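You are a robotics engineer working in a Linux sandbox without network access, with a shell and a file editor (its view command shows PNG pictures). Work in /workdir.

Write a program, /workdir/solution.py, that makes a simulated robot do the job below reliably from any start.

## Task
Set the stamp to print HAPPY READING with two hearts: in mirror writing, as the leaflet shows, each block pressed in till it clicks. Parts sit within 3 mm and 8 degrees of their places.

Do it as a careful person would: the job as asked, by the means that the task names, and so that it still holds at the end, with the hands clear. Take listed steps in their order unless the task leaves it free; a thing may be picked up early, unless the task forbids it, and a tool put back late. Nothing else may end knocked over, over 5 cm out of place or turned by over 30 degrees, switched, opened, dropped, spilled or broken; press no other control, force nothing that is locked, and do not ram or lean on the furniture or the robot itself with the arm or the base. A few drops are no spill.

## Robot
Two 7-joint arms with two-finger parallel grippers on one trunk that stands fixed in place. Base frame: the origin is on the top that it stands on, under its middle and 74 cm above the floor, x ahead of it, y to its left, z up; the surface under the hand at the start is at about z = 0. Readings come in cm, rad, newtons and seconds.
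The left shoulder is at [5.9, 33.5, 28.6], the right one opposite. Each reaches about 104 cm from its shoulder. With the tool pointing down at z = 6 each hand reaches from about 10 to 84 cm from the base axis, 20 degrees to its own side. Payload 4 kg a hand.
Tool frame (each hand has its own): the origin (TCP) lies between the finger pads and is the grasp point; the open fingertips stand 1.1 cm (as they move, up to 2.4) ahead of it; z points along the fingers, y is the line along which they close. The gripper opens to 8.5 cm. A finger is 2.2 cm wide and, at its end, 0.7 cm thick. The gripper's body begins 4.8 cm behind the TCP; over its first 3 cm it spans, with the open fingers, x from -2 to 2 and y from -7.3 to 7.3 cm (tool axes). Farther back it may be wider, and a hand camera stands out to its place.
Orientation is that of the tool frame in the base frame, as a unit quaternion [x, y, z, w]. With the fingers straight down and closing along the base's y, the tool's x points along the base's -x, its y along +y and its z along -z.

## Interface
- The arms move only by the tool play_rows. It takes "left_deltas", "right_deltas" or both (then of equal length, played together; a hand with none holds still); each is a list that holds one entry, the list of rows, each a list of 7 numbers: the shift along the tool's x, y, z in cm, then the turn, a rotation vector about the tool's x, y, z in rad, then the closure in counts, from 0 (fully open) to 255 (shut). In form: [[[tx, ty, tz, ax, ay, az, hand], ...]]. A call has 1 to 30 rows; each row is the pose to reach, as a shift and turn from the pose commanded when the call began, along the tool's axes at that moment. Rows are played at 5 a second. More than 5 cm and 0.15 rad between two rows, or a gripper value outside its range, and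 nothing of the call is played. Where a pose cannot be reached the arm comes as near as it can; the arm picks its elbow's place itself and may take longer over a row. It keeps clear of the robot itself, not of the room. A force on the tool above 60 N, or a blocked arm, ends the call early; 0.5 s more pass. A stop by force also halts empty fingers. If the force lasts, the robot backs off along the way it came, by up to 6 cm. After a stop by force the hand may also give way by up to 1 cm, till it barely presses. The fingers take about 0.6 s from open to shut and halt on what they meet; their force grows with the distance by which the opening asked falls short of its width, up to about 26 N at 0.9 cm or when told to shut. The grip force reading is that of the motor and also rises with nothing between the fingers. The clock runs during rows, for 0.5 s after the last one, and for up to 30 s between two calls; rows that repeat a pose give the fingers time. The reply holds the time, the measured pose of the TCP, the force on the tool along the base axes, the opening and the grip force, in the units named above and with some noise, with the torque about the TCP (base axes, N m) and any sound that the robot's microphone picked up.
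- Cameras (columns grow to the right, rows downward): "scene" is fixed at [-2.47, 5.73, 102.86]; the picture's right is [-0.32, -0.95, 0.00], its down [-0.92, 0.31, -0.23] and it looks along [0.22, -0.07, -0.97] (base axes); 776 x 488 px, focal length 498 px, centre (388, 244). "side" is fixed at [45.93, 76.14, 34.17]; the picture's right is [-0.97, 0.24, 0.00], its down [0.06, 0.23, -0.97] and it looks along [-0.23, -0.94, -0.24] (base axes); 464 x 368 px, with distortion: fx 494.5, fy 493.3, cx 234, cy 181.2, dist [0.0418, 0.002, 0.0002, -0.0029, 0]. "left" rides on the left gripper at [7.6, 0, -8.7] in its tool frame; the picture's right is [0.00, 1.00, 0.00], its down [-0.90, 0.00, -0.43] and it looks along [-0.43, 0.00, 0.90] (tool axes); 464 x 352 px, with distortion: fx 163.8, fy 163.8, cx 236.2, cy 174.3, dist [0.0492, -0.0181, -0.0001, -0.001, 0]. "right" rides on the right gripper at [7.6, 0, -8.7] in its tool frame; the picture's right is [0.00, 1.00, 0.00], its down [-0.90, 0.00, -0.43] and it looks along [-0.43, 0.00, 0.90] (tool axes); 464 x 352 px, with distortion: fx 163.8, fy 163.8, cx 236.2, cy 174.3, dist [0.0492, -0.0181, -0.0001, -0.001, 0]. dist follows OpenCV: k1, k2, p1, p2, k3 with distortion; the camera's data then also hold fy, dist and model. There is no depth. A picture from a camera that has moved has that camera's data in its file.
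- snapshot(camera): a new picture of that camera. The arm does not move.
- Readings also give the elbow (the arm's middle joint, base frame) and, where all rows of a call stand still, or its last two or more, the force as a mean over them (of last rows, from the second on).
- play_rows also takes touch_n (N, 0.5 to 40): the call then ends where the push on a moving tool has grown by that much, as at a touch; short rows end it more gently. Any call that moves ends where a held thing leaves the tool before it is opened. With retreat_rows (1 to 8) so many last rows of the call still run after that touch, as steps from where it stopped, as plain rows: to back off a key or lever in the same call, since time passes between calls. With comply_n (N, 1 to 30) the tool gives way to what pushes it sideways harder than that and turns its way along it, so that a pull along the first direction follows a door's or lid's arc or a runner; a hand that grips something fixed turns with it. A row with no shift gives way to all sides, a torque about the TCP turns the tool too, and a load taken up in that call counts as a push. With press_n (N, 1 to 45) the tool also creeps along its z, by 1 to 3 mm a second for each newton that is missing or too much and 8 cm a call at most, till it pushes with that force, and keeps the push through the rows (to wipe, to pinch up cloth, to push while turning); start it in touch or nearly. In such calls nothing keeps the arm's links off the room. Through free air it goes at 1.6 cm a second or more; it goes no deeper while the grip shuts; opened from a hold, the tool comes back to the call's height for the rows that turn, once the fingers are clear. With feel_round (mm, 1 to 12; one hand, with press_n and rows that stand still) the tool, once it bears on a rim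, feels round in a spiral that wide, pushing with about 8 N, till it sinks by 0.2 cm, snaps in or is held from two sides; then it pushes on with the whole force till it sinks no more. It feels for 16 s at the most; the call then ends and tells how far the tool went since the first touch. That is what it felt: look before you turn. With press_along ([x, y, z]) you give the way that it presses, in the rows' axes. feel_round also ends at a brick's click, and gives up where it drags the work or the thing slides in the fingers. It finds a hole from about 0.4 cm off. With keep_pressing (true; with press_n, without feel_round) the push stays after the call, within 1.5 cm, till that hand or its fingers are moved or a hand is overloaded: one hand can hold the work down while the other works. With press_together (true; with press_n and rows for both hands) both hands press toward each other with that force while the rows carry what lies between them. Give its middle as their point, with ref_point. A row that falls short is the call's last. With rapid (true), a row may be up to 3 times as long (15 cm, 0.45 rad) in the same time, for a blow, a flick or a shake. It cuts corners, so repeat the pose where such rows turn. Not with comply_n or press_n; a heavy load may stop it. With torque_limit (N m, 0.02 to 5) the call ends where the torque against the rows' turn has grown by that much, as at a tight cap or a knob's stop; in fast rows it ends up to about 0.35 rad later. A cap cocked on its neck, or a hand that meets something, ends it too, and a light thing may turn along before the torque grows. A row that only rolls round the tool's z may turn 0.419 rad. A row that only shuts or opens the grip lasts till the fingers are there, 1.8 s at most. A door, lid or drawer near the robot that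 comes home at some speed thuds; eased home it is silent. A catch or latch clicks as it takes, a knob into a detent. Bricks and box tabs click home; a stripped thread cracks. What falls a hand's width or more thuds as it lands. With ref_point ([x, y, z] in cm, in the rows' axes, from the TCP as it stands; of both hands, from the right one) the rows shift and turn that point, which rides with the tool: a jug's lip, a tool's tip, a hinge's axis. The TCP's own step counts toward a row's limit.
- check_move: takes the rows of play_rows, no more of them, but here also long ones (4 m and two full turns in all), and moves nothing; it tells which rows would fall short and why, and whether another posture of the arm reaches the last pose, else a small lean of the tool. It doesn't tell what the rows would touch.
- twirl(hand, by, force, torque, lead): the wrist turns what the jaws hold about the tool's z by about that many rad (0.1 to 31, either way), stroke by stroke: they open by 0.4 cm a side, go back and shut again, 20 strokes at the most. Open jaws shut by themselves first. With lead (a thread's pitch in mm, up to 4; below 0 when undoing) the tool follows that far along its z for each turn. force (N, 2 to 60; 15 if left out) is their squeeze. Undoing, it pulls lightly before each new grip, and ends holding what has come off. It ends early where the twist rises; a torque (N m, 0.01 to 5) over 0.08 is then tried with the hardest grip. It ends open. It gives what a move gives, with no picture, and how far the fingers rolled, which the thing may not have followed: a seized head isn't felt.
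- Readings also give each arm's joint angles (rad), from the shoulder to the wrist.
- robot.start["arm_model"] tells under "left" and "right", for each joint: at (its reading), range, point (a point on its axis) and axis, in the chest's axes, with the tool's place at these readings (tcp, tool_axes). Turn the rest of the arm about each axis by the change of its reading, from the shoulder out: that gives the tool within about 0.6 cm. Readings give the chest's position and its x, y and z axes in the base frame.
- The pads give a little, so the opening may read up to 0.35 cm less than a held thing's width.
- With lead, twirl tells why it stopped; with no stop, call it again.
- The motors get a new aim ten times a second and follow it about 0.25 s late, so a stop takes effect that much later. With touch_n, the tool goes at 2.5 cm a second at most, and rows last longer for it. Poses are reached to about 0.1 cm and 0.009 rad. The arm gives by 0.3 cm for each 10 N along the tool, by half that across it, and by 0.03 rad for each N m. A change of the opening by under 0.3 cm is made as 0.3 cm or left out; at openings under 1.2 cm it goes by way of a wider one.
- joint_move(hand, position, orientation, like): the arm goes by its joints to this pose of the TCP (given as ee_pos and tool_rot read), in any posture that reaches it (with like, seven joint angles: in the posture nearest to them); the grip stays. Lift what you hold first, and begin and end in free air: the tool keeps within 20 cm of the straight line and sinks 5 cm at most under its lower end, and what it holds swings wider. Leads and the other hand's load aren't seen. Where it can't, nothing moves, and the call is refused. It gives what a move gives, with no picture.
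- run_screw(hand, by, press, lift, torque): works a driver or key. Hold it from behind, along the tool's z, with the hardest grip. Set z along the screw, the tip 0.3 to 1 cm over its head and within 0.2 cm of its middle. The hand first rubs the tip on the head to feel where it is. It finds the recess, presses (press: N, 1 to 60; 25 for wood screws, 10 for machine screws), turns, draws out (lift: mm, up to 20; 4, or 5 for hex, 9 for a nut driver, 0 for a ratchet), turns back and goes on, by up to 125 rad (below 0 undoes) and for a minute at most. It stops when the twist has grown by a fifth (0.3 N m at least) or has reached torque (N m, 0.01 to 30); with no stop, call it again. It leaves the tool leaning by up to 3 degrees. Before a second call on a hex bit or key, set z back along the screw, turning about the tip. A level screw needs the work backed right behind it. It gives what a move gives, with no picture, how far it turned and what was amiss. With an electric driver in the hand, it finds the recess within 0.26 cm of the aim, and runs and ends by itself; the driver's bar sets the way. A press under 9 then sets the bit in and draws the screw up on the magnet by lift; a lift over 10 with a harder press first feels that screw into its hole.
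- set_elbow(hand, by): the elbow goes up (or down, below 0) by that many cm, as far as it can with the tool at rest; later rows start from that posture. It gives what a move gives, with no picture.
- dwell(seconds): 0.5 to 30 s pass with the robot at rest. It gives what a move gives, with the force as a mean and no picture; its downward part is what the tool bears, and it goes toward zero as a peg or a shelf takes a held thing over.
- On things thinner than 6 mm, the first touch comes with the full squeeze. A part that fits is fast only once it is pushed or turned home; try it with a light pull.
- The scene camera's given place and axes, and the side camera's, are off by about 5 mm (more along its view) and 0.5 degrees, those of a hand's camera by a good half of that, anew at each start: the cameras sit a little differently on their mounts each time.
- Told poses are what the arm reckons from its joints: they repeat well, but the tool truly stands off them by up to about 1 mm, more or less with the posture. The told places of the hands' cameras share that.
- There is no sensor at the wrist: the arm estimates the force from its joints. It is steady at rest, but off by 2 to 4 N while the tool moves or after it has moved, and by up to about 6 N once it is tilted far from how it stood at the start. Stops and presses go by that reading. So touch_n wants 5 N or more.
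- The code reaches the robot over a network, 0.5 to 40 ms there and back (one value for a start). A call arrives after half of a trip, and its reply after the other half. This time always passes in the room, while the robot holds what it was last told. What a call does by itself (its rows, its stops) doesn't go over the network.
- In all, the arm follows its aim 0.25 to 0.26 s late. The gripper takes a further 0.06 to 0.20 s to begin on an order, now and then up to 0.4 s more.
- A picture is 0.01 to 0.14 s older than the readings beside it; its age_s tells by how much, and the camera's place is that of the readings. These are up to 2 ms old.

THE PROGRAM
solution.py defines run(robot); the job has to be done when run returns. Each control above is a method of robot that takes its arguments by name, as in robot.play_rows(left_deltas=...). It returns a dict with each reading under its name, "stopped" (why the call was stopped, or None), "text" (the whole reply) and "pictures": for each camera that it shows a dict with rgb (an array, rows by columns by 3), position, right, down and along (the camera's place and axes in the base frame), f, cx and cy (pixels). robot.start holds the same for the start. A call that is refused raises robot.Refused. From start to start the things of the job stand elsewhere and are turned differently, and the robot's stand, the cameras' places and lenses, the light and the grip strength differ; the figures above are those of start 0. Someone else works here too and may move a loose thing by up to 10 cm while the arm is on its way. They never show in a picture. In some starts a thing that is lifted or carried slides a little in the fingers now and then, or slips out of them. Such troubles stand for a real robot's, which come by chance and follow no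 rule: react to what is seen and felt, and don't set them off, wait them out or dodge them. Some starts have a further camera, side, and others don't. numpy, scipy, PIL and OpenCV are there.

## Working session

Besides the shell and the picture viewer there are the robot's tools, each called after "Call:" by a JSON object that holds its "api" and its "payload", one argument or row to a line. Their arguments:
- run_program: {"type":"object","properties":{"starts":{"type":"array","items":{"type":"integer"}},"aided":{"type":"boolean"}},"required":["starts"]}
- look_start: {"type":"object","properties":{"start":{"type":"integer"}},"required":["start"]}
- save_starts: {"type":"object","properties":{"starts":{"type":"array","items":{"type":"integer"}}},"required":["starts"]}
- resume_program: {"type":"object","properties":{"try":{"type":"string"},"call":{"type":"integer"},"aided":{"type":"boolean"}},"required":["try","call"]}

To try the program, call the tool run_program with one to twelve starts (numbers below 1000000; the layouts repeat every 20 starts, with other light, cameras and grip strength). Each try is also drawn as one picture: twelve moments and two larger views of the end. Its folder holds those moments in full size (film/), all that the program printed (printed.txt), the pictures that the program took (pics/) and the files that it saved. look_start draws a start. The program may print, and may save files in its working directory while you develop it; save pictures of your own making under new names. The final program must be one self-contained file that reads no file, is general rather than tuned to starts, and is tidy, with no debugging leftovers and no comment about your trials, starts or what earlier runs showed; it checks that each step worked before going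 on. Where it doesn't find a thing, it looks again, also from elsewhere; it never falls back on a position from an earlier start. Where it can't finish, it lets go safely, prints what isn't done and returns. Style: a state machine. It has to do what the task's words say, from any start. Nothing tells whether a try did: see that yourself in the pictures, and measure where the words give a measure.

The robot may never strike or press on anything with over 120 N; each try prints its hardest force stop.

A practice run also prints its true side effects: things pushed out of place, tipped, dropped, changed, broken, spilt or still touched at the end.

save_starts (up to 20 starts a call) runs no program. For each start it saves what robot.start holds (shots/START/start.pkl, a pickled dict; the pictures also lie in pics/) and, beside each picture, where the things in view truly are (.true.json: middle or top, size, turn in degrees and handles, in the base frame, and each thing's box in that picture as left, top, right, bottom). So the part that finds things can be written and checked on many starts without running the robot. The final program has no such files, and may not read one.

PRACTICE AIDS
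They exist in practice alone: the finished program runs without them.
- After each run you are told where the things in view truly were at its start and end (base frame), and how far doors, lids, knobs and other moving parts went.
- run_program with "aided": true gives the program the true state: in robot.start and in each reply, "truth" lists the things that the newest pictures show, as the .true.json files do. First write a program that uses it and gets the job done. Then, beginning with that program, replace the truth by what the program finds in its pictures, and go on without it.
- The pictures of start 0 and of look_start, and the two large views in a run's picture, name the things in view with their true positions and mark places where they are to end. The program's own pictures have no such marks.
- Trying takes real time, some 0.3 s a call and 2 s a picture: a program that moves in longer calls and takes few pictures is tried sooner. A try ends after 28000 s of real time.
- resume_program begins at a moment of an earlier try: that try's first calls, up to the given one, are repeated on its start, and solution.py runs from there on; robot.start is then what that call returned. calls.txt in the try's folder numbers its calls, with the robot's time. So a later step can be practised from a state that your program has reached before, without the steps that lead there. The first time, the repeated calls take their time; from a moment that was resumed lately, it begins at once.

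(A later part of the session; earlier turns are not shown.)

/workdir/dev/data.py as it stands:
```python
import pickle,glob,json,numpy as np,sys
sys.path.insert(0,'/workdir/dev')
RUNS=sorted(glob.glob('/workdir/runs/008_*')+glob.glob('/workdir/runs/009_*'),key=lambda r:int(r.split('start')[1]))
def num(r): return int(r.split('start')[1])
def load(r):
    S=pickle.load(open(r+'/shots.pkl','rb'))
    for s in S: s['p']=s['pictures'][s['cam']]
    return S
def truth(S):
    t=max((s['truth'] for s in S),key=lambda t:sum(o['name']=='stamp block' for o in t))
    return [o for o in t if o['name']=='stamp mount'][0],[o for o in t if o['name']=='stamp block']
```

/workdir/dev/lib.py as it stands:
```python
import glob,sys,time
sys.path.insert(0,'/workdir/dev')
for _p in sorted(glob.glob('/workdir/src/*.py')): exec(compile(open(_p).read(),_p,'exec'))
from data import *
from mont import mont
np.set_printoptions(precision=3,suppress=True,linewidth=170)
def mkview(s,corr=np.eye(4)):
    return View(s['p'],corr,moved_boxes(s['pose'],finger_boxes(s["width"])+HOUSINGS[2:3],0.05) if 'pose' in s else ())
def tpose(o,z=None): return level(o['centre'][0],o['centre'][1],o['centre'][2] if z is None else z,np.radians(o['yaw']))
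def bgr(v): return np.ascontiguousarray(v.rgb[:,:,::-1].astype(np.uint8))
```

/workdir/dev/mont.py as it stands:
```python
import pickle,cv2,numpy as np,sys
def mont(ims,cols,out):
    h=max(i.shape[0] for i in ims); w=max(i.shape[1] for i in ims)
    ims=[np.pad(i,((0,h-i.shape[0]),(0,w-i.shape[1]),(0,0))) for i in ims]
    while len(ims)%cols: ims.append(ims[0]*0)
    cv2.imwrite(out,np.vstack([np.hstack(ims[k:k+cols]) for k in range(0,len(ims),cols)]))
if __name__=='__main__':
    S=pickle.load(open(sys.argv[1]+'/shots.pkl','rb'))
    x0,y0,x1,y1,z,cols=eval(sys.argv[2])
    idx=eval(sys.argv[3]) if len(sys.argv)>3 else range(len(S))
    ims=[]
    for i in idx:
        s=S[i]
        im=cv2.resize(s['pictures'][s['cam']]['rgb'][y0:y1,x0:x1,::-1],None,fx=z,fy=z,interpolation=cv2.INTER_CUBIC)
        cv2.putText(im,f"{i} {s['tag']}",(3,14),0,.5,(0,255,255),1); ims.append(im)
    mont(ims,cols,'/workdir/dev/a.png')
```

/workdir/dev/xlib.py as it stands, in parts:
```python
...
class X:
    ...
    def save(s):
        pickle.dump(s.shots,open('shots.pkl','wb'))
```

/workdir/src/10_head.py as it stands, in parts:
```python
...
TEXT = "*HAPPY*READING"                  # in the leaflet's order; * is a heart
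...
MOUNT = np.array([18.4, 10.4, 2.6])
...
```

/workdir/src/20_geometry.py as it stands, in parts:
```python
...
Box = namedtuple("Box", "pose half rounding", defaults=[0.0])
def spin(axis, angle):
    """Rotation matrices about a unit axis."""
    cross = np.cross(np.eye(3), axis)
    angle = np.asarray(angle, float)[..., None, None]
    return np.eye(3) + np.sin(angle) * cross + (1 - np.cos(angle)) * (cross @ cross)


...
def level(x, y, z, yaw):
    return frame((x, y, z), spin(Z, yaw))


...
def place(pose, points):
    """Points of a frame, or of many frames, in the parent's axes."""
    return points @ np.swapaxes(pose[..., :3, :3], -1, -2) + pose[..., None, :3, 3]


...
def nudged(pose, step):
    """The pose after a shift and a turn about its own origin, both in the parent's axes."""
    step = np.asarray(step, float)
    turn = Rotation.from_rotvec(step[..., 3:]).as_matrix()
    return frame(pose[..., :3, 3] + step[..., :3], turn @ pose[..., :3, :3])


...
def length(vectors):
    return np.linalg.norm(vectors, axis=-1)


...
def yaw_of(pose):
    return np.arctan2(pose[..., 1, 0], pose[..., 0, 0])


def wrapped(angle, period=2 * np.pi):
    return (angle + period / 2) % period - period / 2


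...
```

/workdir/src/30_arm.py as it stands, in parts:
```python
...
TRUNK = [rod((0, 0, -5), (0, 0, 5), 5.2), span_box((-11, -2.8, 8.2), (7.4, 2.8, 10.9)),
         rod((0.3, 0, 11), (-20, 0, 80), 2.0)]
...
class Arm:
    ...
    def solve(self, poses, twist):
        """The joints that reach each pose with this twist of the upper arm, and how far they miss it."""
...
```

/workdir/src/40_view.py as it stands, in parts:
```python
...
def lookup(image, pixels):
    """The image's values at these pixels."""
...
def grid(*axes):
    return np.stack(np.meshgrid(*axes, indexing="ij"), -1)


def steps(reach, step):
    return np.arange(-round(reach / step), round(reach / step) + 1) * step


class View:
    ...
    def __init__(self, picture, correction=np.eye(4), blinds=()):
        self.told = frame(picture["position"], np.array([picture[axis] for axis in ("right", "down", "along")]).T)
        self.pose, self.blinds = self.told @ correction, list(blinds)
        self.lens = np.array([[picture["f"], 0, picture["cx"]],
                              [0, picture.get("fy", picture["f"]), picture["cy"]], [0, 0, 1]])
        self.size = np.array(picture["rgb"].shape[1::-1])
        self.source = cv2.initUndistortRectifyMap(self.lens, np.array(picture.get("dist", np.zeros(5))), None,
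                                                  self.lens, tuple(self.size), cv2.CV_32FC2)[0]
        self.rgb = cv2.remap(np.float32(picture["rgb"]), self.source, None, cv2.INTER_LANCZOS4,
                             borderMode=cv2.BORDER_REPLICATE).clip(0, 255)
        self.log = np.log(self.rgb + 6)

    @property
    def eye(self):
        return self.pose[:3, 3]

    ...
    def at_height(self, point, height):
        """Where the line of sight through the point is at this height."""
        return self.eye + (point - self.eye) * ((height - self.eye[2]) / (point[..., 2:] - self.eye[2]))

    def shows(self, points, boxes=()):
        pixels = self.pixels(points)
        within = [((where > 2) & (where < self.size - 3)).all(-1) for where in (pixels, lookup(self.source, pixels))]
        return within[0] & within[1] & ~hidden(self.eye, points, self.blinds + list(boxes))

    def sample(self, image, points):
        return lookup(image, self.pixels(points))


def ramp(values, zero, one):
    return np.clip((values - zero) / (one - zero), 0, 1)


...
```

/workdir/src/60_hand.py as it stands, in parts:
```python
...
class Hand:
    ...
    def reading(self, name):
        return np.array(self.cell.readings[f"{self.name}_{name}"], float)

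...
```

```bash
cd /workdir && cat > src/42_faces.py <<'E'


# ---------------------------------------------------------------- the blocks' faces

BOWL = [(56, -73), (56, 74), (-12, 75), (-44, 61), (-57, 32), (-44, 3), (-16, -11), (56, -12)]
LOBE = [(0, -49), (62, 10), (70, 35), (58, 56), (35, 61), (15, 48), (0, 30)]
GLYPHS = {      # the mirrored strokes, in tenths of a mm
    "*": [LOBE + [(-x, y) for x, y in LOBE[::-1]]],
    "A": [[(-56, -73), (0, 72), (56, -73)], [(-38, -29), (38, -29)]],
    "D": [[(56, -74), (56, 74), (10, 74), (-29, 59), (-53, 22), (-53, -22), (-29, -59), (10, -74), (56, -74)]],
    "E": [[(-45, 74), (56, 74), (56, -74), (-45, -74)], [(-24, 0), (56, 0)]],
    "G": [[(-39, 60), (-7, 75), (26, 65), (51, 33), (56, -9), (40, -49), (9, -71), (-24, -67), (-51, -41),
           (-52, -8), (-9, -8)]],
    "H": [[(-57, 73), (-57, -73)], [(57, 73), (57, -73)], [(-57, 0), (57, 0)]],
    "I": [[(-26, 74), (26, 74)], [(-26, -74), (26, -74)], [(0, 74), (0, -74)]],
    "N": [[(-57, 73), (-56, -72), (56, 72), (57, -73)]],
    "P": [BOWL],
    "R": [BOWL, [(-2, -11), (-56, -72)]],
    "Y": [[(-56, 73), (0, 0), (56, 73)], [(0, 0), (0, -73)]],
}
REVERSIBLE = "HIN"      # these look the same after half a turn
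GLYPH_HEIGHT = 1.12
FACE = grid(steps(0.9, 0.1), steps(1.0, 0.1), [GLYPH_HEIGHT]).reshape(-1, 3)
DISC = np.array([(x, y, 0) for x, y in grid(*[steps(1.0, 0.125)] * 2).reshape(-1, 2) if np.hypot(x, y) < 1.04])
DISC_YAWS = np.radians(np.arange(0, 360, 10))

Reading = namedtuple("Reading", "match label pose")


def draw_glyph(label):
    canvas = np.zeros((301, 301), np.uint8)
    strokes = [np.int32(stroke) + 150 for stroke in GLYPHS[label]]
    cv2.polylines(canvas, strokes, False, 255, 27)
    if label == "*":
        cv2.fillPoly(canvas, strokes, 255)
    return cv2.GaussianBlur(np.float32(canvas) / 255, (0, 0), 7)


def standardised(values):
    values = values - values.mean(-1, keepdims=True)
    return values / (length(values)[..., None] + 1e-6)


DRAWINGS = {label: draw_glyph(label) for label in GLYPHS}
INK = {label: lookup(drawing, FACE[:, :2] * 100 + 150) for label, drawing in DRAWINGS.items()}
DISC_PATTERNS = np.array([standardised(-lookup(drawing, (DISC @ spin(Z, DISC_YAWS))[..., :2] * 100 + 150))
                          for drawing in DRAWINGS.values()])


def refine(misfit, pose, spread, rounds=5):
    """The pose with the least misfit, its shifts and turns each likely within the spread."""
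    free = np.flatnonzero(spread)
    probes = 0.04 * np.vstack([np.zeros(6), np.eye(6)[free], -np.eye(6)[free]])
    trust, change = 1 / np.array(spread, float)[free] ** 2, np.zeros(6)
    for _ in range(rounds):
        values = misfit(nudged(pose, change + probes))
        rates = np.subtract(*np.split(values[1:], 2)) / 0.08
        change[free] -= np.linalg.solve(rates @ rates.T + np.diag(trust), rates @ values[0] + trust * change[free])
    return nudged(pose, change)


def fit_face(views, guess, label, spread, boxes=()):
    """Fit the glyph to the pictures; the match is the worst of them, 1 at best."""
    parts = [view.shows(place(guess, FACE), boxes) for view in views]
    if min(part.mean() for part in parts) < 0.7:
        return Reading(0.0, label, guess)

    def misfits(poses):
        return [standardised(view.sample(view.green, place(poses, FACE[part]))) + standardised(INK[label][part])
                for view, part in zip(views, parts)]

    pose = refine(lambda poses: 40 * np.hstack(misfits(poses)), guess, spread)
    match = 1 - max(length(misfit) for misfit in misfits(pose)) ** 2 / 2
    return Reading(match * has_face_colours(views[-1], pose, label, parts[-1]), label, pose)


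def has_face_colours(view, pose, label, part):
    colours, share = view.sample(view.log, place(pose, FACE[part])), INK[label][part]
    plate = np.median(colours[share < 0.2], 0)
    red, green, blue = np.median(colours[share > 0.7], 0) - plate
    return green < -0.3 and abs(plate[0] - plate[2]) < 0.7 and (red > green + 0.4 if label == "*" else blue > red + 0.05)


def read_face(view, point, boxes=()):
    """The level face that best explains the picture around this point."""
    spots = point + grid(steps(0.6, 0.15), steps(0.6, 0.15), [0]).reshape(-1, 3)
    matches = DISC_PATTERNS @ standardised(view.sample(view.green, spots[:, None] + DISC)).T
    best = matches.max((1, 2))
    readings = [Reading(0.0, None, None)]
    for k in np.flatnonzero(best > max(0.55, best.max() - 0.12)):
        turn, spot = np.unravel_index(matches[k].argmax(), matches[k].shape)
        guess = level(*spots[spot] - GLYPH_HEIGHT * Z, DISC_YAWS[turn])
        readings.append(fit_face([view], guess, list(GLYPHS)[k], [0.3, 0.3, 0, 0, 0, 0.2], boxes))
    return max(readings, key=lambda reading: reading.match)


def ground_below(view, height):
    """A fine level grid over what the camera sees sharply enough."""
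    return view.eye * [1, 1, 0] + grid(*[steps(min(32, 1.5 * (view.eye[2] - height)), 1 / 6)] * 2, [height])[:, :, 0]


def peaks(image, blur, least):
    """The places of the blobs in an image of the ground, the strongest first."""
    smooth = cv2.GaussianBlur(np.float32(image), (0, 0), blur * 6)
    places = np.nonzero((smooth >= cv2.dilate(smooth, np.ones((13, 13)))) & (smooth > least))
    return tuple(np.array(places)[:, np.argsort(-smooth[places])])


def glyph_spots(view, height):
    """Points at about this height where thin dark strokes lie on a bright ground."""
    ground = ground_below(view, height)
    green = view.sample(view.log[..., 1], ground)
    around = cv2.morphologyEx(green, cv2.MORPH_CLOSE, cv2.getStructuringElement(cv2.MORPH_ELLIPSE, (11, 11)))
    spots = ground[peaks(ramp(around - green, 0.2, 0.7), 0.55, 0.12)]
    return spots[view.shows(spots)]
E
python3 - <<'E'
s=open('/workdir/src/40_view.py').read()
s=s.replace("        self.log = np.log(self.rgb + 6)\n","        self.log, self.green = np.log(self.rgb + 6), self.rgb[..., 1].copy()\n")
open('/workdir/src/40_view.py','w').write(s)
E
cat > /tmp/t.py <<'E'
exec(open('/workdir/dev/lib.py').read())
C=pickle.load(open('/workdir/dev/corr.pkl','rb'))
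rows=[]; fp=[]; tt=[]; tri=[]
for r in RUNS:
    S=load(r); m,B=truth(S); seen={}
    for si,s in enumerate(S):
        if s['cam']=='scene': continue
        t=time.time(); v=mkview(s,C[num(r),s['cam']]); sp=glyph_spots(v,2.9)
        R=[read_face(v,p) for p in sp]; tt.append((time.time()-t,len(sp)))
        R=[x for x in R if x.match>0.5]; used=set()
        for i,b in enumerate(B):
            if b['tilt']: continue
            T=tpose(b,b['centre'][2]-.05); c=T[:3,3]+Z*GLYPH_HEIGHT
            d=v.eye-c; ang=np.degrees(np.arctan2(length(d[:2]),d[2]))
            vis=v.shows(place(T,FACE),TRUNK).mean()
            e=[length(v.at_height(x.pose[:3,3]+Z*GLYPH_HEIGHT,c[2])-c) for x in R]
            if e and min(e)<.8:
                k=int(np.argmin(e)); x=R[k]; used.add(k)
                dy=wrapped(yaw_of(x.pose)-yaw_of(T),np.pi if TEXT[i] in REVERSIBLE else 2*np.pi)
                rows.append((num(r),si,i,length(d),ang,vis,x.match,x.label==TEXT[i],e[k],abs(np.degrees(dy))))
                if x.label==TEXT[i] and length(d)<22 and x.match>.85: seen.setdefault((i,s['cam']),[]).append((v.eye,x.pose[:3,3]+Z*GLYPH_HEIGHT))
            elif vis>.99 and ang<55: rows.append((num(r),si,i,length(d),ang,vis,0,0,0,0))
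        for k,x in enumerate(R):
            if k not in used: fp.append((num(r),si,x.label,round(float(x.match),2),x.pose[:2,3].round(1).tolist()))
    for (i,cam),L in seen.items():
        D=np.array([(p-e)/length(p-e) for e,p in L])
        if len(L)>1 and (D@D.T).min()<.85:
            M=[np.eye(3)-np.outer(d,d) for d in D]; p=np.linalg.solve(sum(M),sum(m_@e for m_,(e,_) in zip(M,L)))
            tri.append((TEXT[i]=='*',p[2]-(0.8 if B[i]['centre'][2]>2 else 0)-1.25))
A=np.array(rows,float); np.save('/tmp/A.npy',A); print('time',np.mean(tt,0),np.max(tt,0))
for lo,hi in((0,16),(16,20),(20,25),(25,30),(30,35),(35,50)):
  for a0,a1 in((0,25),(25,45),(45,60)):
    q=A[(A[:,3]>=lo)&(A[:,3]<hi)&(A[:,4]>=a0)&(A[:,4]<a1)&(A[:,5]>.99)]; f=q[q[:,6]>0]; ok=f[f[:,7]>0]
    if len(ok): print(lo,hi,a0,a1,'n',len(q),'missed',len(q)-len(f),'wrong',len(f)-len(ok),f[f[:,7]==0][:,6].max(initial=0).round(2),'match',np.percentile(ok[:,6],[0,5,50]).round(2),'err',np.percentile(ok[:,8],[50,100]).round(2),np.percentile(ok[:,9],[50,100]).round(1))
print(len(fp),sorted(fp,key=lambda x:-x[3])[:25])
tri=np.array(tri); 
for h in(0,1): z=tri[tri[:,0]==h,1]; print('glyph height',len(z),z.mean(),z.std())
E
python3 /tmp/t.py
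```

```text
time [ 0.079 18.025] [ 0.183 42.   ]
0 16 0 25 n 202 missed 60 wrong 5 0.54 match [0.62 0.92 0.97] err [0.1  0.63] [ 0.5 13.2]
0 16 25 45 n 50 missed 8 wrong 1 0.81 match [0.83 0.84 0.95] err [0.13 0.33] [0.7 3.4]
0 16 45 60 n 5 missed 0 wrong 0 0.0 match [0.89 0.9  0.92] err [0.06 0.21] [1.3 1.7]
16 20 0 25 n 8 missed 2 wrong 0 0.0 match [0.96 0.96 0.97] err [0.09 0.19] [0.5 1.4]
16 20 25 45 n 150 missed 19 wrong 0 0.0 match [0.88 0.92 0.95] err [0.11 0.23] [0.5 4.3]
16 20 45 60 n 22 missed 2 wrong 0 0.0 match [0.84 0.88 0.93] err [0.14 0.3 ] [0.6 3.6]
20 25 0 25 n 120 missed 26 wrong 1 0.59 match [0.56 0.94 0.98] err [0.1  0.69] [ 0.5 13.1]
20 25 25 45 n 51 missed 7 wrong 0 0.0 match [0.91 0.92 0.95] err [0.11 0.27] [0.6 3. ]
20 25 45 60 n 158 missed 6 wrong 2 0.61 match [0.77 0.87 0.93] err [0.14 0.38] [0.5 3.5]
25 30 0 25 n 2 missed 0 wrong 0 0.0 match [0.97 0.97 0.97] err [0.09 0.12] [0.1 0.2]
25 30 25 45 n 150 missed 30 wrong 1 0.73 match [0.83 0.9  0.96] err [0.12 0.3 ] [0.5 4.6]
25 30 45 60 n 87 missed 3 wrong 3 0.83 match [0.53 0.77 0.92] err [0.15 0.33] [0.7 7.6]
30 35 25 45 n 41 missed 10 wrong 1 0.8 match [0.9  0.9  0.94] err [0.12 0.25] [0.5 2.5]
30 35 45 60 n 80 missed 18 wrong 2 0.79 match [0.74 0.83 0.93] err [0.15 0.38] [0.5 4.8]
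35 50 45 60 n 99 missed 30 wrong 4 0.82 match [0.72 0.78 0.89] err [0.15 0.35] [0.8 2.9]
838 [(21, 19, '*', 0.89, [62.8, -22.0]), (28, 16, '*', 0.89, [33.4, 8.1]), (28, 27, '*', 0.87, [33.5, 2.5]), (24, 14, 'D', 0.86, [58.3, -22.7]), (26, 22, 'D', 0.86, [62.5, -18.0]), (32, 14, '*', 0.86, [26.7, -4.3]), (32, 15, '*', 0.86, [26.8, -13.3]), (21, 19, 'D', 0.85, [63.3, -26.2]), (22, 15, '*', 0.85, [26.4, -8.6]), (23, 5, 'A', 0.84, [65.6, 9.6]), (37, 15, 'A', 0.84, [58.9, -6.3]), (10, 4, 'D', 0.83, [65.2, 6.8]), (22, 15, '*', 0.83, [28.7, -8.2]), (26, 6, 'I', 0.83, [36.0, 9.7]), (10, 4, 'A', 0.82, [64.6, 4.6]), (10, 12, 'I', 0.82, [59.9, 17.7]), (21, 19, 'D', 0.82, [63.3, -28.4]), (21, 28, 'I', 0.82, [61.3, -2.2]), (23, 21, 'I', 0.82, [34.9, 10.6]), (24, 21, 'I', 0.82, [55.4, 2.9]), (26, 22, 'D', 0.82, [62.5, -20.2]), (28, 5, 'A', 0.82, [63.7, 14.6]), (28, 11, '*', 0.82, [33.6, 10.5]), (32, 14, '*', 0.82, [31.8, 0.4]), (32, 14, '*', 0.82, [26.6, 0.8])]
glyph height 79 1.1865745032932338 0.048703379517777826
glyph height 16 1.1911387323290306 0.04840685819249739
```

```bash
cd /workdir && sed -i 's/^GLYPH_HEIGHT = 1.12/GLYPH_HEIGHT = 1.19/' src/42_faces.py && cat > /tmp/u.py <<'E'
exec(open('/workdir/dev/lib.py').read())
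from collections import Counter
C=pickle.load(open('/workdir/dev/corr.pkl','rb')); A=np.load('/tmp/A.npy')
M=A[(A[:,6]<.7)&(A[:,3]<25)&(A[:,5]>.99)]
print(Counter(TEXT[int(i)] for i in M[:,2]),Counter(M[:,0].astype(int).tolist()))
ims=[]
for r in RUNS:
    S=load(r); m,B=truth(S)
    for row in M[M[:,0]==num(r)][:3]:
        s=S[int(row[1])]; b=B[int(row[2])]; v=mkview(s,C[num(r),s['cam']]); c=np.array(b['centre'])+Z*1.15
        g=steps(2.5,1/30); U,V=np.meshgrid(g,-g); P=v.at_height(c,2.9)+np.stack([U,V,U*0],-1)
        im=np.ascontiguousarray(v.sample(v.rgb,P)[...,::-1].astype(np.uint8))
        for p in glyph_spots(v,2.9)-v.at_height(c,2.9): cv2.circle(im,(int(75+p[0]*30),int(75-p[1]*30)),2,(0,255,0),-1)
        x=read_face(v,v.at_height(c,2.9)); cv2.putText(im,f'{num(r)} {x.label} {x.match:.2f}',(2,12),0,.45,(0,255,255)); ims.append(im)
mont(ims,9,'/workdir/dev/a.png')
E
python3 /tmp/u.py
```

```text
Counter({'P': 26, 'D': 22, 'I': 18, 'G': 16, 'Y': 15, 'A': 15, 'E': 11, 'H': 9, 'N': 6, 'R': 5, '*': 1}) Counter({28: 22, 34: 19, 27: 17, 22: 15, 32: 12, 37: 12, 21: 11, 24: 10, 10: 8, 23: 8, 0: 7, 26: 3})
```

View /workdir/dev/a.png

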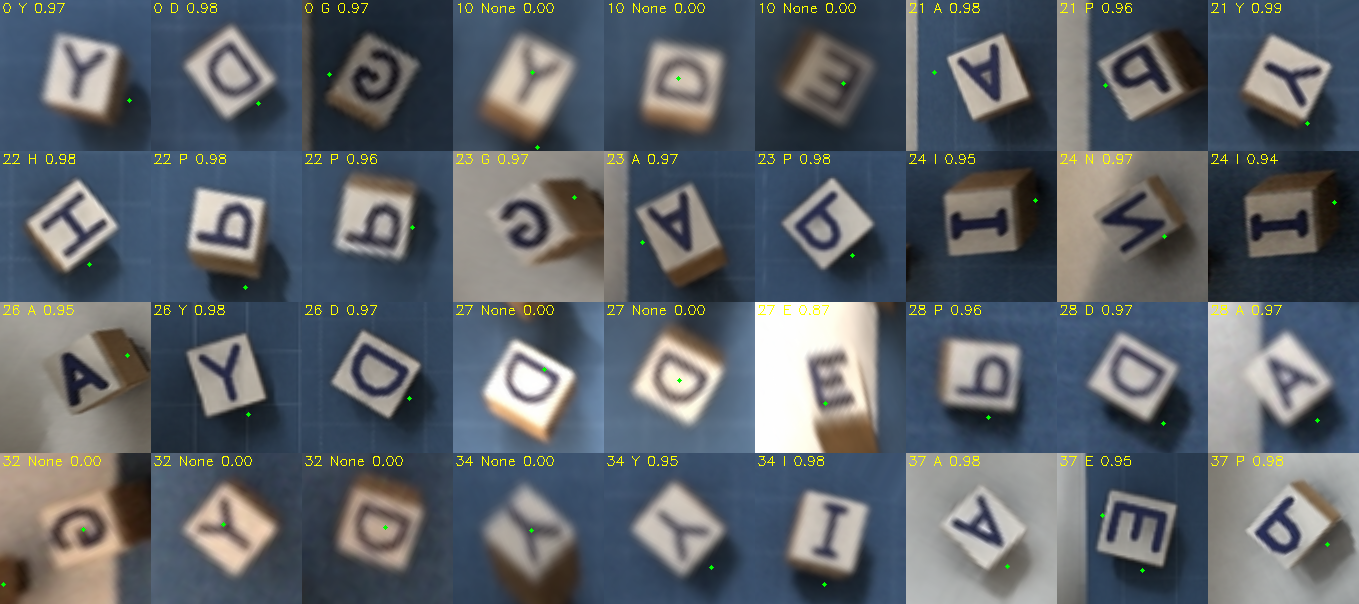

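```bash
cd /workdir && python3 - <<'E'
s=open('src/42_faces.py').read()
a=s.index('def has_face_colours(')
s=s[:a]+'''def has_face_colours(view, pose, label, part):
    colours, share = view.sample(view.log, place(pose, FACE[part])), INK[label][part]
    plate = np.median(colours[share < 0.2], 0)
    red, green, blue = np.median(colours[share > 0.7], 0) - plate
    if green > -0.2 or not -0.3 < plate[0] - plate[1] < 0.35:
        return False
    return red > 0.6 * green if label == "*" else red < 0.75 * green and blue > 1.15 * green


def ground_below(view, height):
    """A fine level grid over what the camera sees sharply enough."""
    reach = min(30, 1.4 * (view.eye[2] - height))
    return view.eye * [1, 1, 0] + grid(*[steps(reach, GROUND_STEP)] * 2, [height])[:, :, 0]


def peaks(image, least):
    """The places of the peaks in an image of the ground, the highest first."""
    places = np.argwhere((image >= cv2.dilate(image, np.ones((15, 15)))) & (image > least))
    return places[np.argsort(-image[tuple(places.T)])]


def find_faces(view, ground, searched):
    """The glyphs that face up at about the ground's height, within its searched part."""
    green = view.sample(view.green, ground)
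    closed = cv2.morphologyEx(green, cv2.MORPH_CLOSE, cv2.getStructuringElement(cv2.MORPH_ELLIPSE, (11, 11)))
    places = np.argwhere(searched & (cv2.blur(1 - green / (closed + 1), (9, 9)) > 0.08))
    padded = np.pad(green, 6, "edge")

    def matches(places):
        patches = padded[places[:, :1] + DISC[:, 0] + 6, places[:, 1:] + DISC[:, 1] + 6]
        return (standardised(patches) @ DISC_PATTERNS.T).reshape(len(places), len(GLYPHS), len(DISC_YAWS))

    best = np.zeros_like(green)
    for part in np.array_split(places, len(places) // 5000 + 1):
        best[tuple(part.T)] = matches(part).max((1, 2))
    readings = []
    for peak in peaks(best, 0.65):
        nearby = np.clip(peak + grid(*[np.arange(-2, 3)] * 2).reshape(-1, 2), 0, len(green) - 1)
        scores, fits = matches(nearby).swapaxes(0, 1), []
        for label, score in zip(GLYPHS, scores):
            if score.max() > scores.max() - 0.12:
                spot, turn = np.unravel_index(score.argmax(), score.shape)
                guess = level(*ground[tuple(nearby[spot])] - GLYPH_HEIGHT * Z, DISC_YAWS[turn])
                fits.append(fit_face([view], guess, label, [0.3, 0.3, 0, 0, 0, 0.2]))
        readings.append(max(fits, key=lambda fit: fit.match))
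    return [reading for reading in readings if reading.match > 0.75]
'''
s=s.replace('''DISC = np.array([(x, y, 0) for x, y in grid(*[steps(1.0, 0.125)] * 2).reshape(-1, 2) if np.hypot(x, y) < 1.04])''',
'''GROUND_STEP = 1 / 6
DISC = np.array([cell for cell in itertools.product(range(-6, 7), repeat=2) if length(cell) < 6.2])''')
s=s.replace('''DISC_PATTERNS = np.array([standardised(-lookup(drawing, (DISC @ spin(Z, DISC_YAWS))[..., :2] * 100 + 150))
                          for drawing in DRAWINGS.values()])''','''DISC_PATTERNS = np.vstack([standardised(-lookup(drawing, DISC @ spin(Z, DISC_YAWS)[:, :2, :2] * GROUND_STEP * 100 + 150))
                           for drawing in DRAWINGS.values()])''')
open('src/42_faces.py','w').write(s)
s=open('/tmp/t.py').read()
s=s.replace("sp=glyph_spots(v,2.9)\n        R=[read_face(v,p) for p in sp];","G=ground_below(v,2.9); sp=R=find_faces(v,G,v.shows(G,[Box(tpose(m),MOUNT/2)]+TRUNK)&(G[...,0]<47)&(G[...,0]>-3));")
s=s.replace("vis>.99 and ang<55","vis>.99 and ang<52 and length(d[:2])<28")
open('/tmp/t.py','w').write(s)
E
python3 /tmp/t.py
```

```text
time [0.19  4.164] [ 0.402 14.   ]
0 16 0 25 n 202 missed 3 wrong 0 0.0 match [0.91 0.94 0.97] err [0.09 0.23] [0.5 3.1]
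0 16 25 45 n 52 missed 0 wrong 0 0.0 match [0.83 0.86 0.96] err [0.1 0.3] [0.8 3.5]
0 16 45 60 n 4 missed 0 wrong 0 0.0 match [0.91 0.91 0.93] err [0.12 0.15] [1.5 1.7]
16 20 0 25 n 8 missed 0 wrong 0 0.0 match [0.96 0.96 0.97] err [0.1 0.2] [0.4 1.5]
16 20 25 45 n 145 missed 1 wrong 0 0.0 match [0.88 0.92 0.95] err [0.1  0.27] [0.5 4.3]
16 20 45 60 n 29 missed 0 wrong 0 0.0 match [0.84 0.89 0.93] err [0.12 0.23] [0.6 3.6]
20 25 0 25 n 121 missed 0 wrong 0 0.0 match [0.82 0.94 0.98] err [0.1  0.24] [0.5 1.9]
20 25 25 45 n 51 missed 0 wrong 0 0.0 match [0.89 0.92 0.96] err [0.1  0.28] [0.5 2.9]
20 25 45 60 n 147 missed 0 wrong 0 0.0 match [0.77 0.86 0.93] err [0.11 0.31] [0.6 3.3]
25 30 0 25 n 1 missed 0 wrong 0 0.0 match [0.98 0.98 0.98] err [0.09 0.09] [0. 0.]
25 30 25 45 n 149 missed 0 wrong 0 0.0 match [0.78 0.89 0.96] err [0.11 0.3 ] [0.6 4.6]
25 30 45 60 n 62 missed 2 wrong 0 0.0 match [0.77 0.81 0.92] err [0.12 0.25] [  0.9 129.5]
30 35 25 45 n 39 missed 0 wrong 0 0.0 match [0.76 0.83 0.92] err [0.11 0.22] [0.5 2.5]
30 35 45 60 n 81 missed 3 wrong 0 0.0 match [0.76 0.83 0.92] err [0.12 0.39] [0.7 4.8]
35 50 45 60 n 68 missed 0 wrong 0 0.0 match [0.75 0.79 0.89] err [0.14 0.42] [0.9 2.9]
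262 [(37, 1, '*', 0.87, [43.1, -6.2]), (37, 2, '*', 0.87, [27.3, -3.5]), (23, 4, '*', 0.86, [17.1, 0.1]), (34, 9, '*', 0.86, [26.2, -2.9]), (34, 10, '*', 0.86, [37.7, 11.4]), (0, 6, '*', 0.85, [9.2, 5.9]), (0, 11, '*', 0.85, [21.5, 24.4]), (0, 13, '*', 0.85, [30.0, 20.6]), (22, 10, '*', 0.85, [21.1, -25.7]), (28, 27, '*', 0.85, [18.6, 1.6]), (37, 3, '*', 0.85, [27.5, -3.0]), (10, 18, '*', 0.84, [22.8, 29.4]), (22, 18, '*', 0.84, [37.6, 18.2]), (24, 2, '*', 0.84, [21.4, -8.6]), (34, 6, '*', 0.84, [14.2, 0.5]), (34, 8, '*', 0.84, [25.3, -2.4]), (37, 1, '*', 0.84, [26.6, -3.5]), (0, 7, '*', 0.83, [36.4, -8.4]), (22, 3, '*', 0.83, [36.8, -18.9]), (22, 18, '*', 0.83, [38.3, 10.6]), (26, 6, 'I', 0.83, [36.0, 9.7]), (27, 14, '*', 0.83, [21.5, -10.7]), (32, 12, '*', 0.83, [33.6, 12.1]), (34, 30, '*', 0.83, [32.0, 4.1]), (37, 13, 'I', 0.83, [33.3, -24.4])]
glyph height 108 1.1920515927598176 0.04347730579380992
glyph height 18 1.1848584744174808 0.049142174476012004
```

```bash
cd /workdir && cat > /tmp/t2.py <<'E'
exec(open('/workdir/dev/lib.py').read())
C=pickle.load(open('/workdir/dev/corr.pkl','rb'))
rows=[]; crops=[]
def has_face_colours(*a): return True
for r in RUNS:
    S=load(r); m,B=truth(S); col={}
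    for si,s in enumerate(S):
        if s['cam']=='scene': continue
        v=mkview(s,C[num(r),s['cam']]); G=ground_below(v,2.9)
        for x in find_faces(v,G,v.shows(G,[Box(tpose(m),MOUNT/2)]+TRUNK)&(G[...,0]<47)&(G[...,0]>-3)):
            c=x.pose[:3,3]+Z*GLYPH_HEIGHT
            e=[length(v.at_height(c,b['centre'][2]+1.14)[:2]-b['centre'][:2])+9*(b['tilt']>0) for b in B]; k=int(np.argmin(e))
            good=e[k]<.6 and TEXT[k]==x.label
            part=v.shows(place(x.pose,FACE)); colours,share=v.sample(v.log,place(x.pose,FACE[part])),INK[x.label][part]
            plate=np.median(colours[share<.2],0); ink=np.median(colours[share>.7],0)-plate
            d=v.eye-c
            rows.append((good,x.label=='*',x.match,ink[1],ink[0]-ink[1],ink[2]-ink[0],plate[0]-plate[1],plate[2]-plate[1],length(d),np.degrees(np.arctan2(length(d[:2]),d[2])),part.mean()))
            if good and length(d)<20: col.setdefault((s['cam'],'plate'),[]).append(plate)
            if not good and x.label!='*' and x.match>.8:
                g=steps(2.5,1/24); U,V=np.meshgrid(g,-g); im=np.ascontiguousarray(v.sample(v.rgb,c+np.stack([U,V,U*0],-1))[...,::-1].astype(np.uint8))
                cv2.putText(im,f'{x.label} {x.match:.2f}',(2,12),0,.45,(0,255,255)); crops.append((x.match,im))
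        if s['tag']=='calib': col.setdefault((s['cam'],'mount'),[]).append(np.median(v.sample(v.log,place(tpose(m,3.4),grid(steps(8,1),[-4.4,-1,0,1,4.4],[0]).reshape(-1,3))),0))
        if s['tag'][0]=='b' and B[int(s['tag'][1:])]['tilt']:
            b=B[int(s['tag'][1:])]; col.setdefault((s['cam'],'wood'),[]).append(np.median(v.sample(v.log,np.array(b['centre'])+grid(steps(.4,.2),steps(.4,.2),[0]).reshape(-1,3)),0))
    for cam in('left','right'):
        if (cam,'wood') in col: print(num(r),cam[0],*[f"{k} {(lambda c:np.round([c[0]-c[1],c[2]-c[1]],2))(np.median(col[cam,k],0))}" for k in('plate','mount','wood') if (cam,k) in col])
A=np.array(rows,float); np.save('/tmp/B.npy',A)
print('match inkG inkR-G inkB-R plateR-G plateB-G dist ang part')
for h in(1,0):
  for g in(1,0):
    q=A[(A[:,0]==g)&(A[:,1]==h)][:,2:]; print('heart' if h else 'letter','good' if g else 'bad',len(q)); print(np.percentile(q,[0,1,50,99,100],axis=0).round(2))
mont([c[1] for c in sorted(crops,key=lambda c:-c[0])[:30]],10,'/workdir/dev/a.png')
E
python3 /tmp/t2.py
```

```text
0 r plate [ 0.03 -0.04] mount [ 0.28 -0.21] wood [ 0.24 -0.38]
10 l plate [ 0.06 -0.1 ] mount [ 0.45 -0.35] wood [ 0.24 -0.37]
21 l plate [ 0.06 -0.08] mount [ 0.37 -0.21] wood [ 0.26 -0.32]
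22 l plate [ 0.04 -0.05] mount [ 0.34 -0.24] wood [ 0.25 -0.37]
23 l plate [ 0.04 -0.05] mount [ 0.32 -0.19] wood [ 0.26 -0.36]
24 r plate [ 0.09 -0.12] mount [ 0.37 -0.35] wood [ 0.35 -0.52]
26 l plate [ 0.03 -0.06] mount [ 0.31 -0.2 ] wood [ 0.25 -0.38]
27 l plate [ 0.04 -0.09] mount [ 0.43 -0.35] wood [ 0.3 -0.4]
28 r plate [ 0.06 -0.03] mount [ 0.37 -0.3 ] wood [ 0.29 -0.4 ]
32 r plate [ 0.08 -0.12] mount [ 0.38 -0.28] wood [ 0.26 -0.41]
34 l plate [ 0.03 -0.03] mount [ 0.28 -0.25] wood [ 0.22 -0.23]
match inkG inkR-G inkB-R plateR-G plateB-G dist ang part
heart good 168
[[ 0.75 -1.32  0.5  -0.96 -0.13 -0.17 12.81  1.02  0.72]
 [ 0.81 -1.31  0.59 -0.93 -0.12 -0.15 13.73  1.62  0.8 ]
 [ 0.96 -1.12  0.94 -0.78  0.09 -0.07 23.44 39.33  1.  ]
 [ 0.99 -0.74  1.12 -0.53  0.21  0.05 38.24 58.17  1.  ]
 [ 1.   -0.69  1.15 -0.48  0.23  0.06 38.6  60.2   1.  ]]
heart bad 960
[[ 0.75 -1.11 -0.48 -1.09 -0.49 -0.46 10.92  1.05  0.62]
 [ 0.75 -1.   -0.28 -0.95 -0.44 -0.34 12.57  6.68  0.72]
 [ 0.78 -0.35  0.05 -0.07 -0.16  0.12 23.74 42.27  1.  ]
 [ 0.86 -0.08  0.53  0.48  0.32  0.27 41.4  59.58  1.  ]
 [ 0.93 -0.04  0.58  0.84  0.46  0.36 45.14 62.47  1.  ]]
letter good 1089
[[ 0.75 -1.83 -0.38 -0.06 -0.17 -0.19 10.85  0.74  0.68]
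 [ 0.79 -1.54 -0.26 -0.03 -0.15 -0.17 13.18  1.67  0.78]
 [ 0.95 -1.14 -0.01  0.3   0.05 -0.06 23.1  39.07  1.  ]
 [ 0.99 -0.42  0.07  0.8   0.16  0.06 39.35 59.33  1.  ]
 [ 0.99 -0.29  0.12  0.88  0.17  0.11 45.88 61.94  1.  ]]
letter bad 130
[[ 0.75 -1.39 -0.37 -0.4  -0.51 -0.33 13.4   3.31  0.67]
 [ 0.75 -1.37 -0.26 -0.38 -0.46 -0.3  14.42  4.74  0.69]
 [ 0.78 -0.58  0.01  0.24 -0.16 -0.12 17.42 27.85  1.  ]
 [ 0.83 -0.13  0.32  0.65  0.26  0.14 36.51 57.22  1.  ]
 [ 0.83 -0.09  0.33  0.66  0.28  0.15 39.72 58.92  1.  ]]
```

View /workdir/dev/a.png

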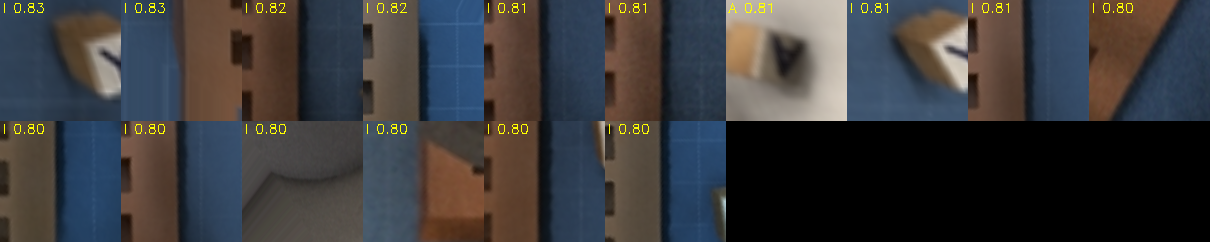

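```bash
cd /workdir && python3 - <<'E'
s=open('src/42_faces.py').read()
a=s.index('    plate = np.median(colours[share < 0.2], 0)'); b=s.index('def ground_below')
s=s[:a]+'''    plate, ink = colours[share < 0.2], colours[share > 0.7]
    warmth = plate[:, 0] - plate[:, 2]
    red, green, blue = np.median(ink, 0) - np.median(plate, 0)
    if not -0.3 < np.median(warmth) < 0.55 or np.ptp(np.percentile(warmth, [15, 85])) > 0.45:
        return False
    return green < -0.5 and red > green + 0.5 if label == "*" else green < -0.25 and red < min(green, blue) + 0.15


'''+s[b:]
s=s.replace("reading.match > 0.75]","reading.match > 0.8]")
open('src/42_faces.py','w').write(s)
E
python3 /tmp/t.py | cut -c1-400 | awk '{print $1,$2,$3,$4,$5,$6,$7,$8,$9,$10,$11,$12,$13,$14,$15,$16,$17,$18,$19,$20,$21,$22,$23,$24}' | cut -c1-150
cat > /tmp/w.py <<'E'
exec(open('/workdir/dev/lib.py').read())
C=pickle.load(open('/workdir/dev/corr.pkl','rb')); ims=[]
def show(v):
    L=cv2.GaussianBlur(v.log,(0,0),.7)
    return [cv2.applyColorMap(np.uint8(255*ramp(x,a,b))[:260,60:400],cv2.COLORMAP_TURBO) for x,a,b in((L[...,0]-L[...,2],-.1,.9),(2*L[...,1]-L[...,0]-L[...,2],-.25,.25))]
for n,tag in((34,'b6'),(24,'b6'),(28,'b8'),(0,'b12'),(32,'b4')):
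    r=[r for r in RUNS if num(r)==n][0]; S=load(r); s=[s for s in S if s['tag']==tag][0]; v=mkview(s)
    s2=[x for x in S if x['tag']=='calib' and x['cam']==s['cam']][0]; v2=mkview(s2)
    ims+=[bgr(v)[:260,60:400],show(v)[0],bgr(v2)[:260,60:400],show(v2)[1]]
mont(ims,4,'/workdir/dev/a.png')
E
python3 /tmp/w.py
```

```text
time [0.236 3.396] [ 0.488 11. ]                 
0 16 0 25 n 202 missed 3 wrong 0 0.0 match [0.91 0.94 0.97] err [0.09 0.23] [0.5 3.1]    
0 16 25 45 n 52 missed 0 wrong 0 0.0 match [0.83 0.86 0.96] err [0.1 0.3] [0.8 3.5]    
0 16 45 60 n 4 missed 0 wrong 0 0.0 match [0.91 0.91 0.93] err [0.12 0.15] [1.5 1.7]    
16 20 0 25 n 8 missed 0 wrong 0 0.0 match [0.96 0.96 0.97] err [0.1 0.2] [0.4 1.5]    
16 20 25 45 n 145 missed 1 wrong 0 0.0 match [0.88 0.92 0.95] err [0.1 0.27] [0.5 4.3]    
16 20 45 60 n 29 missed 0 wrong 0 0.0 match [0.84 0.89 0.93] err [0.12 0.23] [0.6 3.6]    
20 25 0 25 n 121 missed 0 wrong 0 0.0 match [0.82 0.94 0.98] err [0.1 0.24] [0.5 1.9]    
20 25 25 45 n 51 missed 0 wrong 0 0.0 match [0.89 0.92 0.96] err [0.1 0.28] [0.5 2.9]    
20 25 45 60 n 145 missed 0 wrong 0 0.0 match [0.83 0.87 0.93] err [0.11 0.31] [0.6 3.3]    
25 30 0 25 n 1 missed 0 wrong 0 0.0 match [0.98 0.98 0.98] err [0.09 0.09] [0. 0.]    
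25 30 25 45 n 149 missed 1 wrong 0 0.0 match [0.83 0.89 0.96] err [0.11 0.3 ] [0.6 4.6]   
25 30 45 60 n 59 missed 2 wrong 0 0.0 match [0.81 0.84 0.92] err [0.12 0.25] [0.9 4.5]    
30 35 25 45 n 39 missed 1 wrong 0 0.0 match [0.8 0.84 0.92] err [0.11 0.22] [0.4 2.5]    
30 35 45 60 n 80 missed 3 wrong 0 0.0 match [0.81 0.84 0.92] err [0.12 0.39] [0.7 4.8]    
35 50 45 60 n 61 missed 0 wrong 0 0.0 match [0.8 0.83 0.89] err [0.15 0.42] [0.8 2.9]    
2 [(10, 5, 'A', 0.81, [14.6, 37.6]), (28, 28, 'I', 0.8, [1.3, -6.1])]           
glyph height 108 1.1920515927598176 0.04347730579380992                   
glyph height 18 1.1848584744174808 0.049142174476012004                   
```

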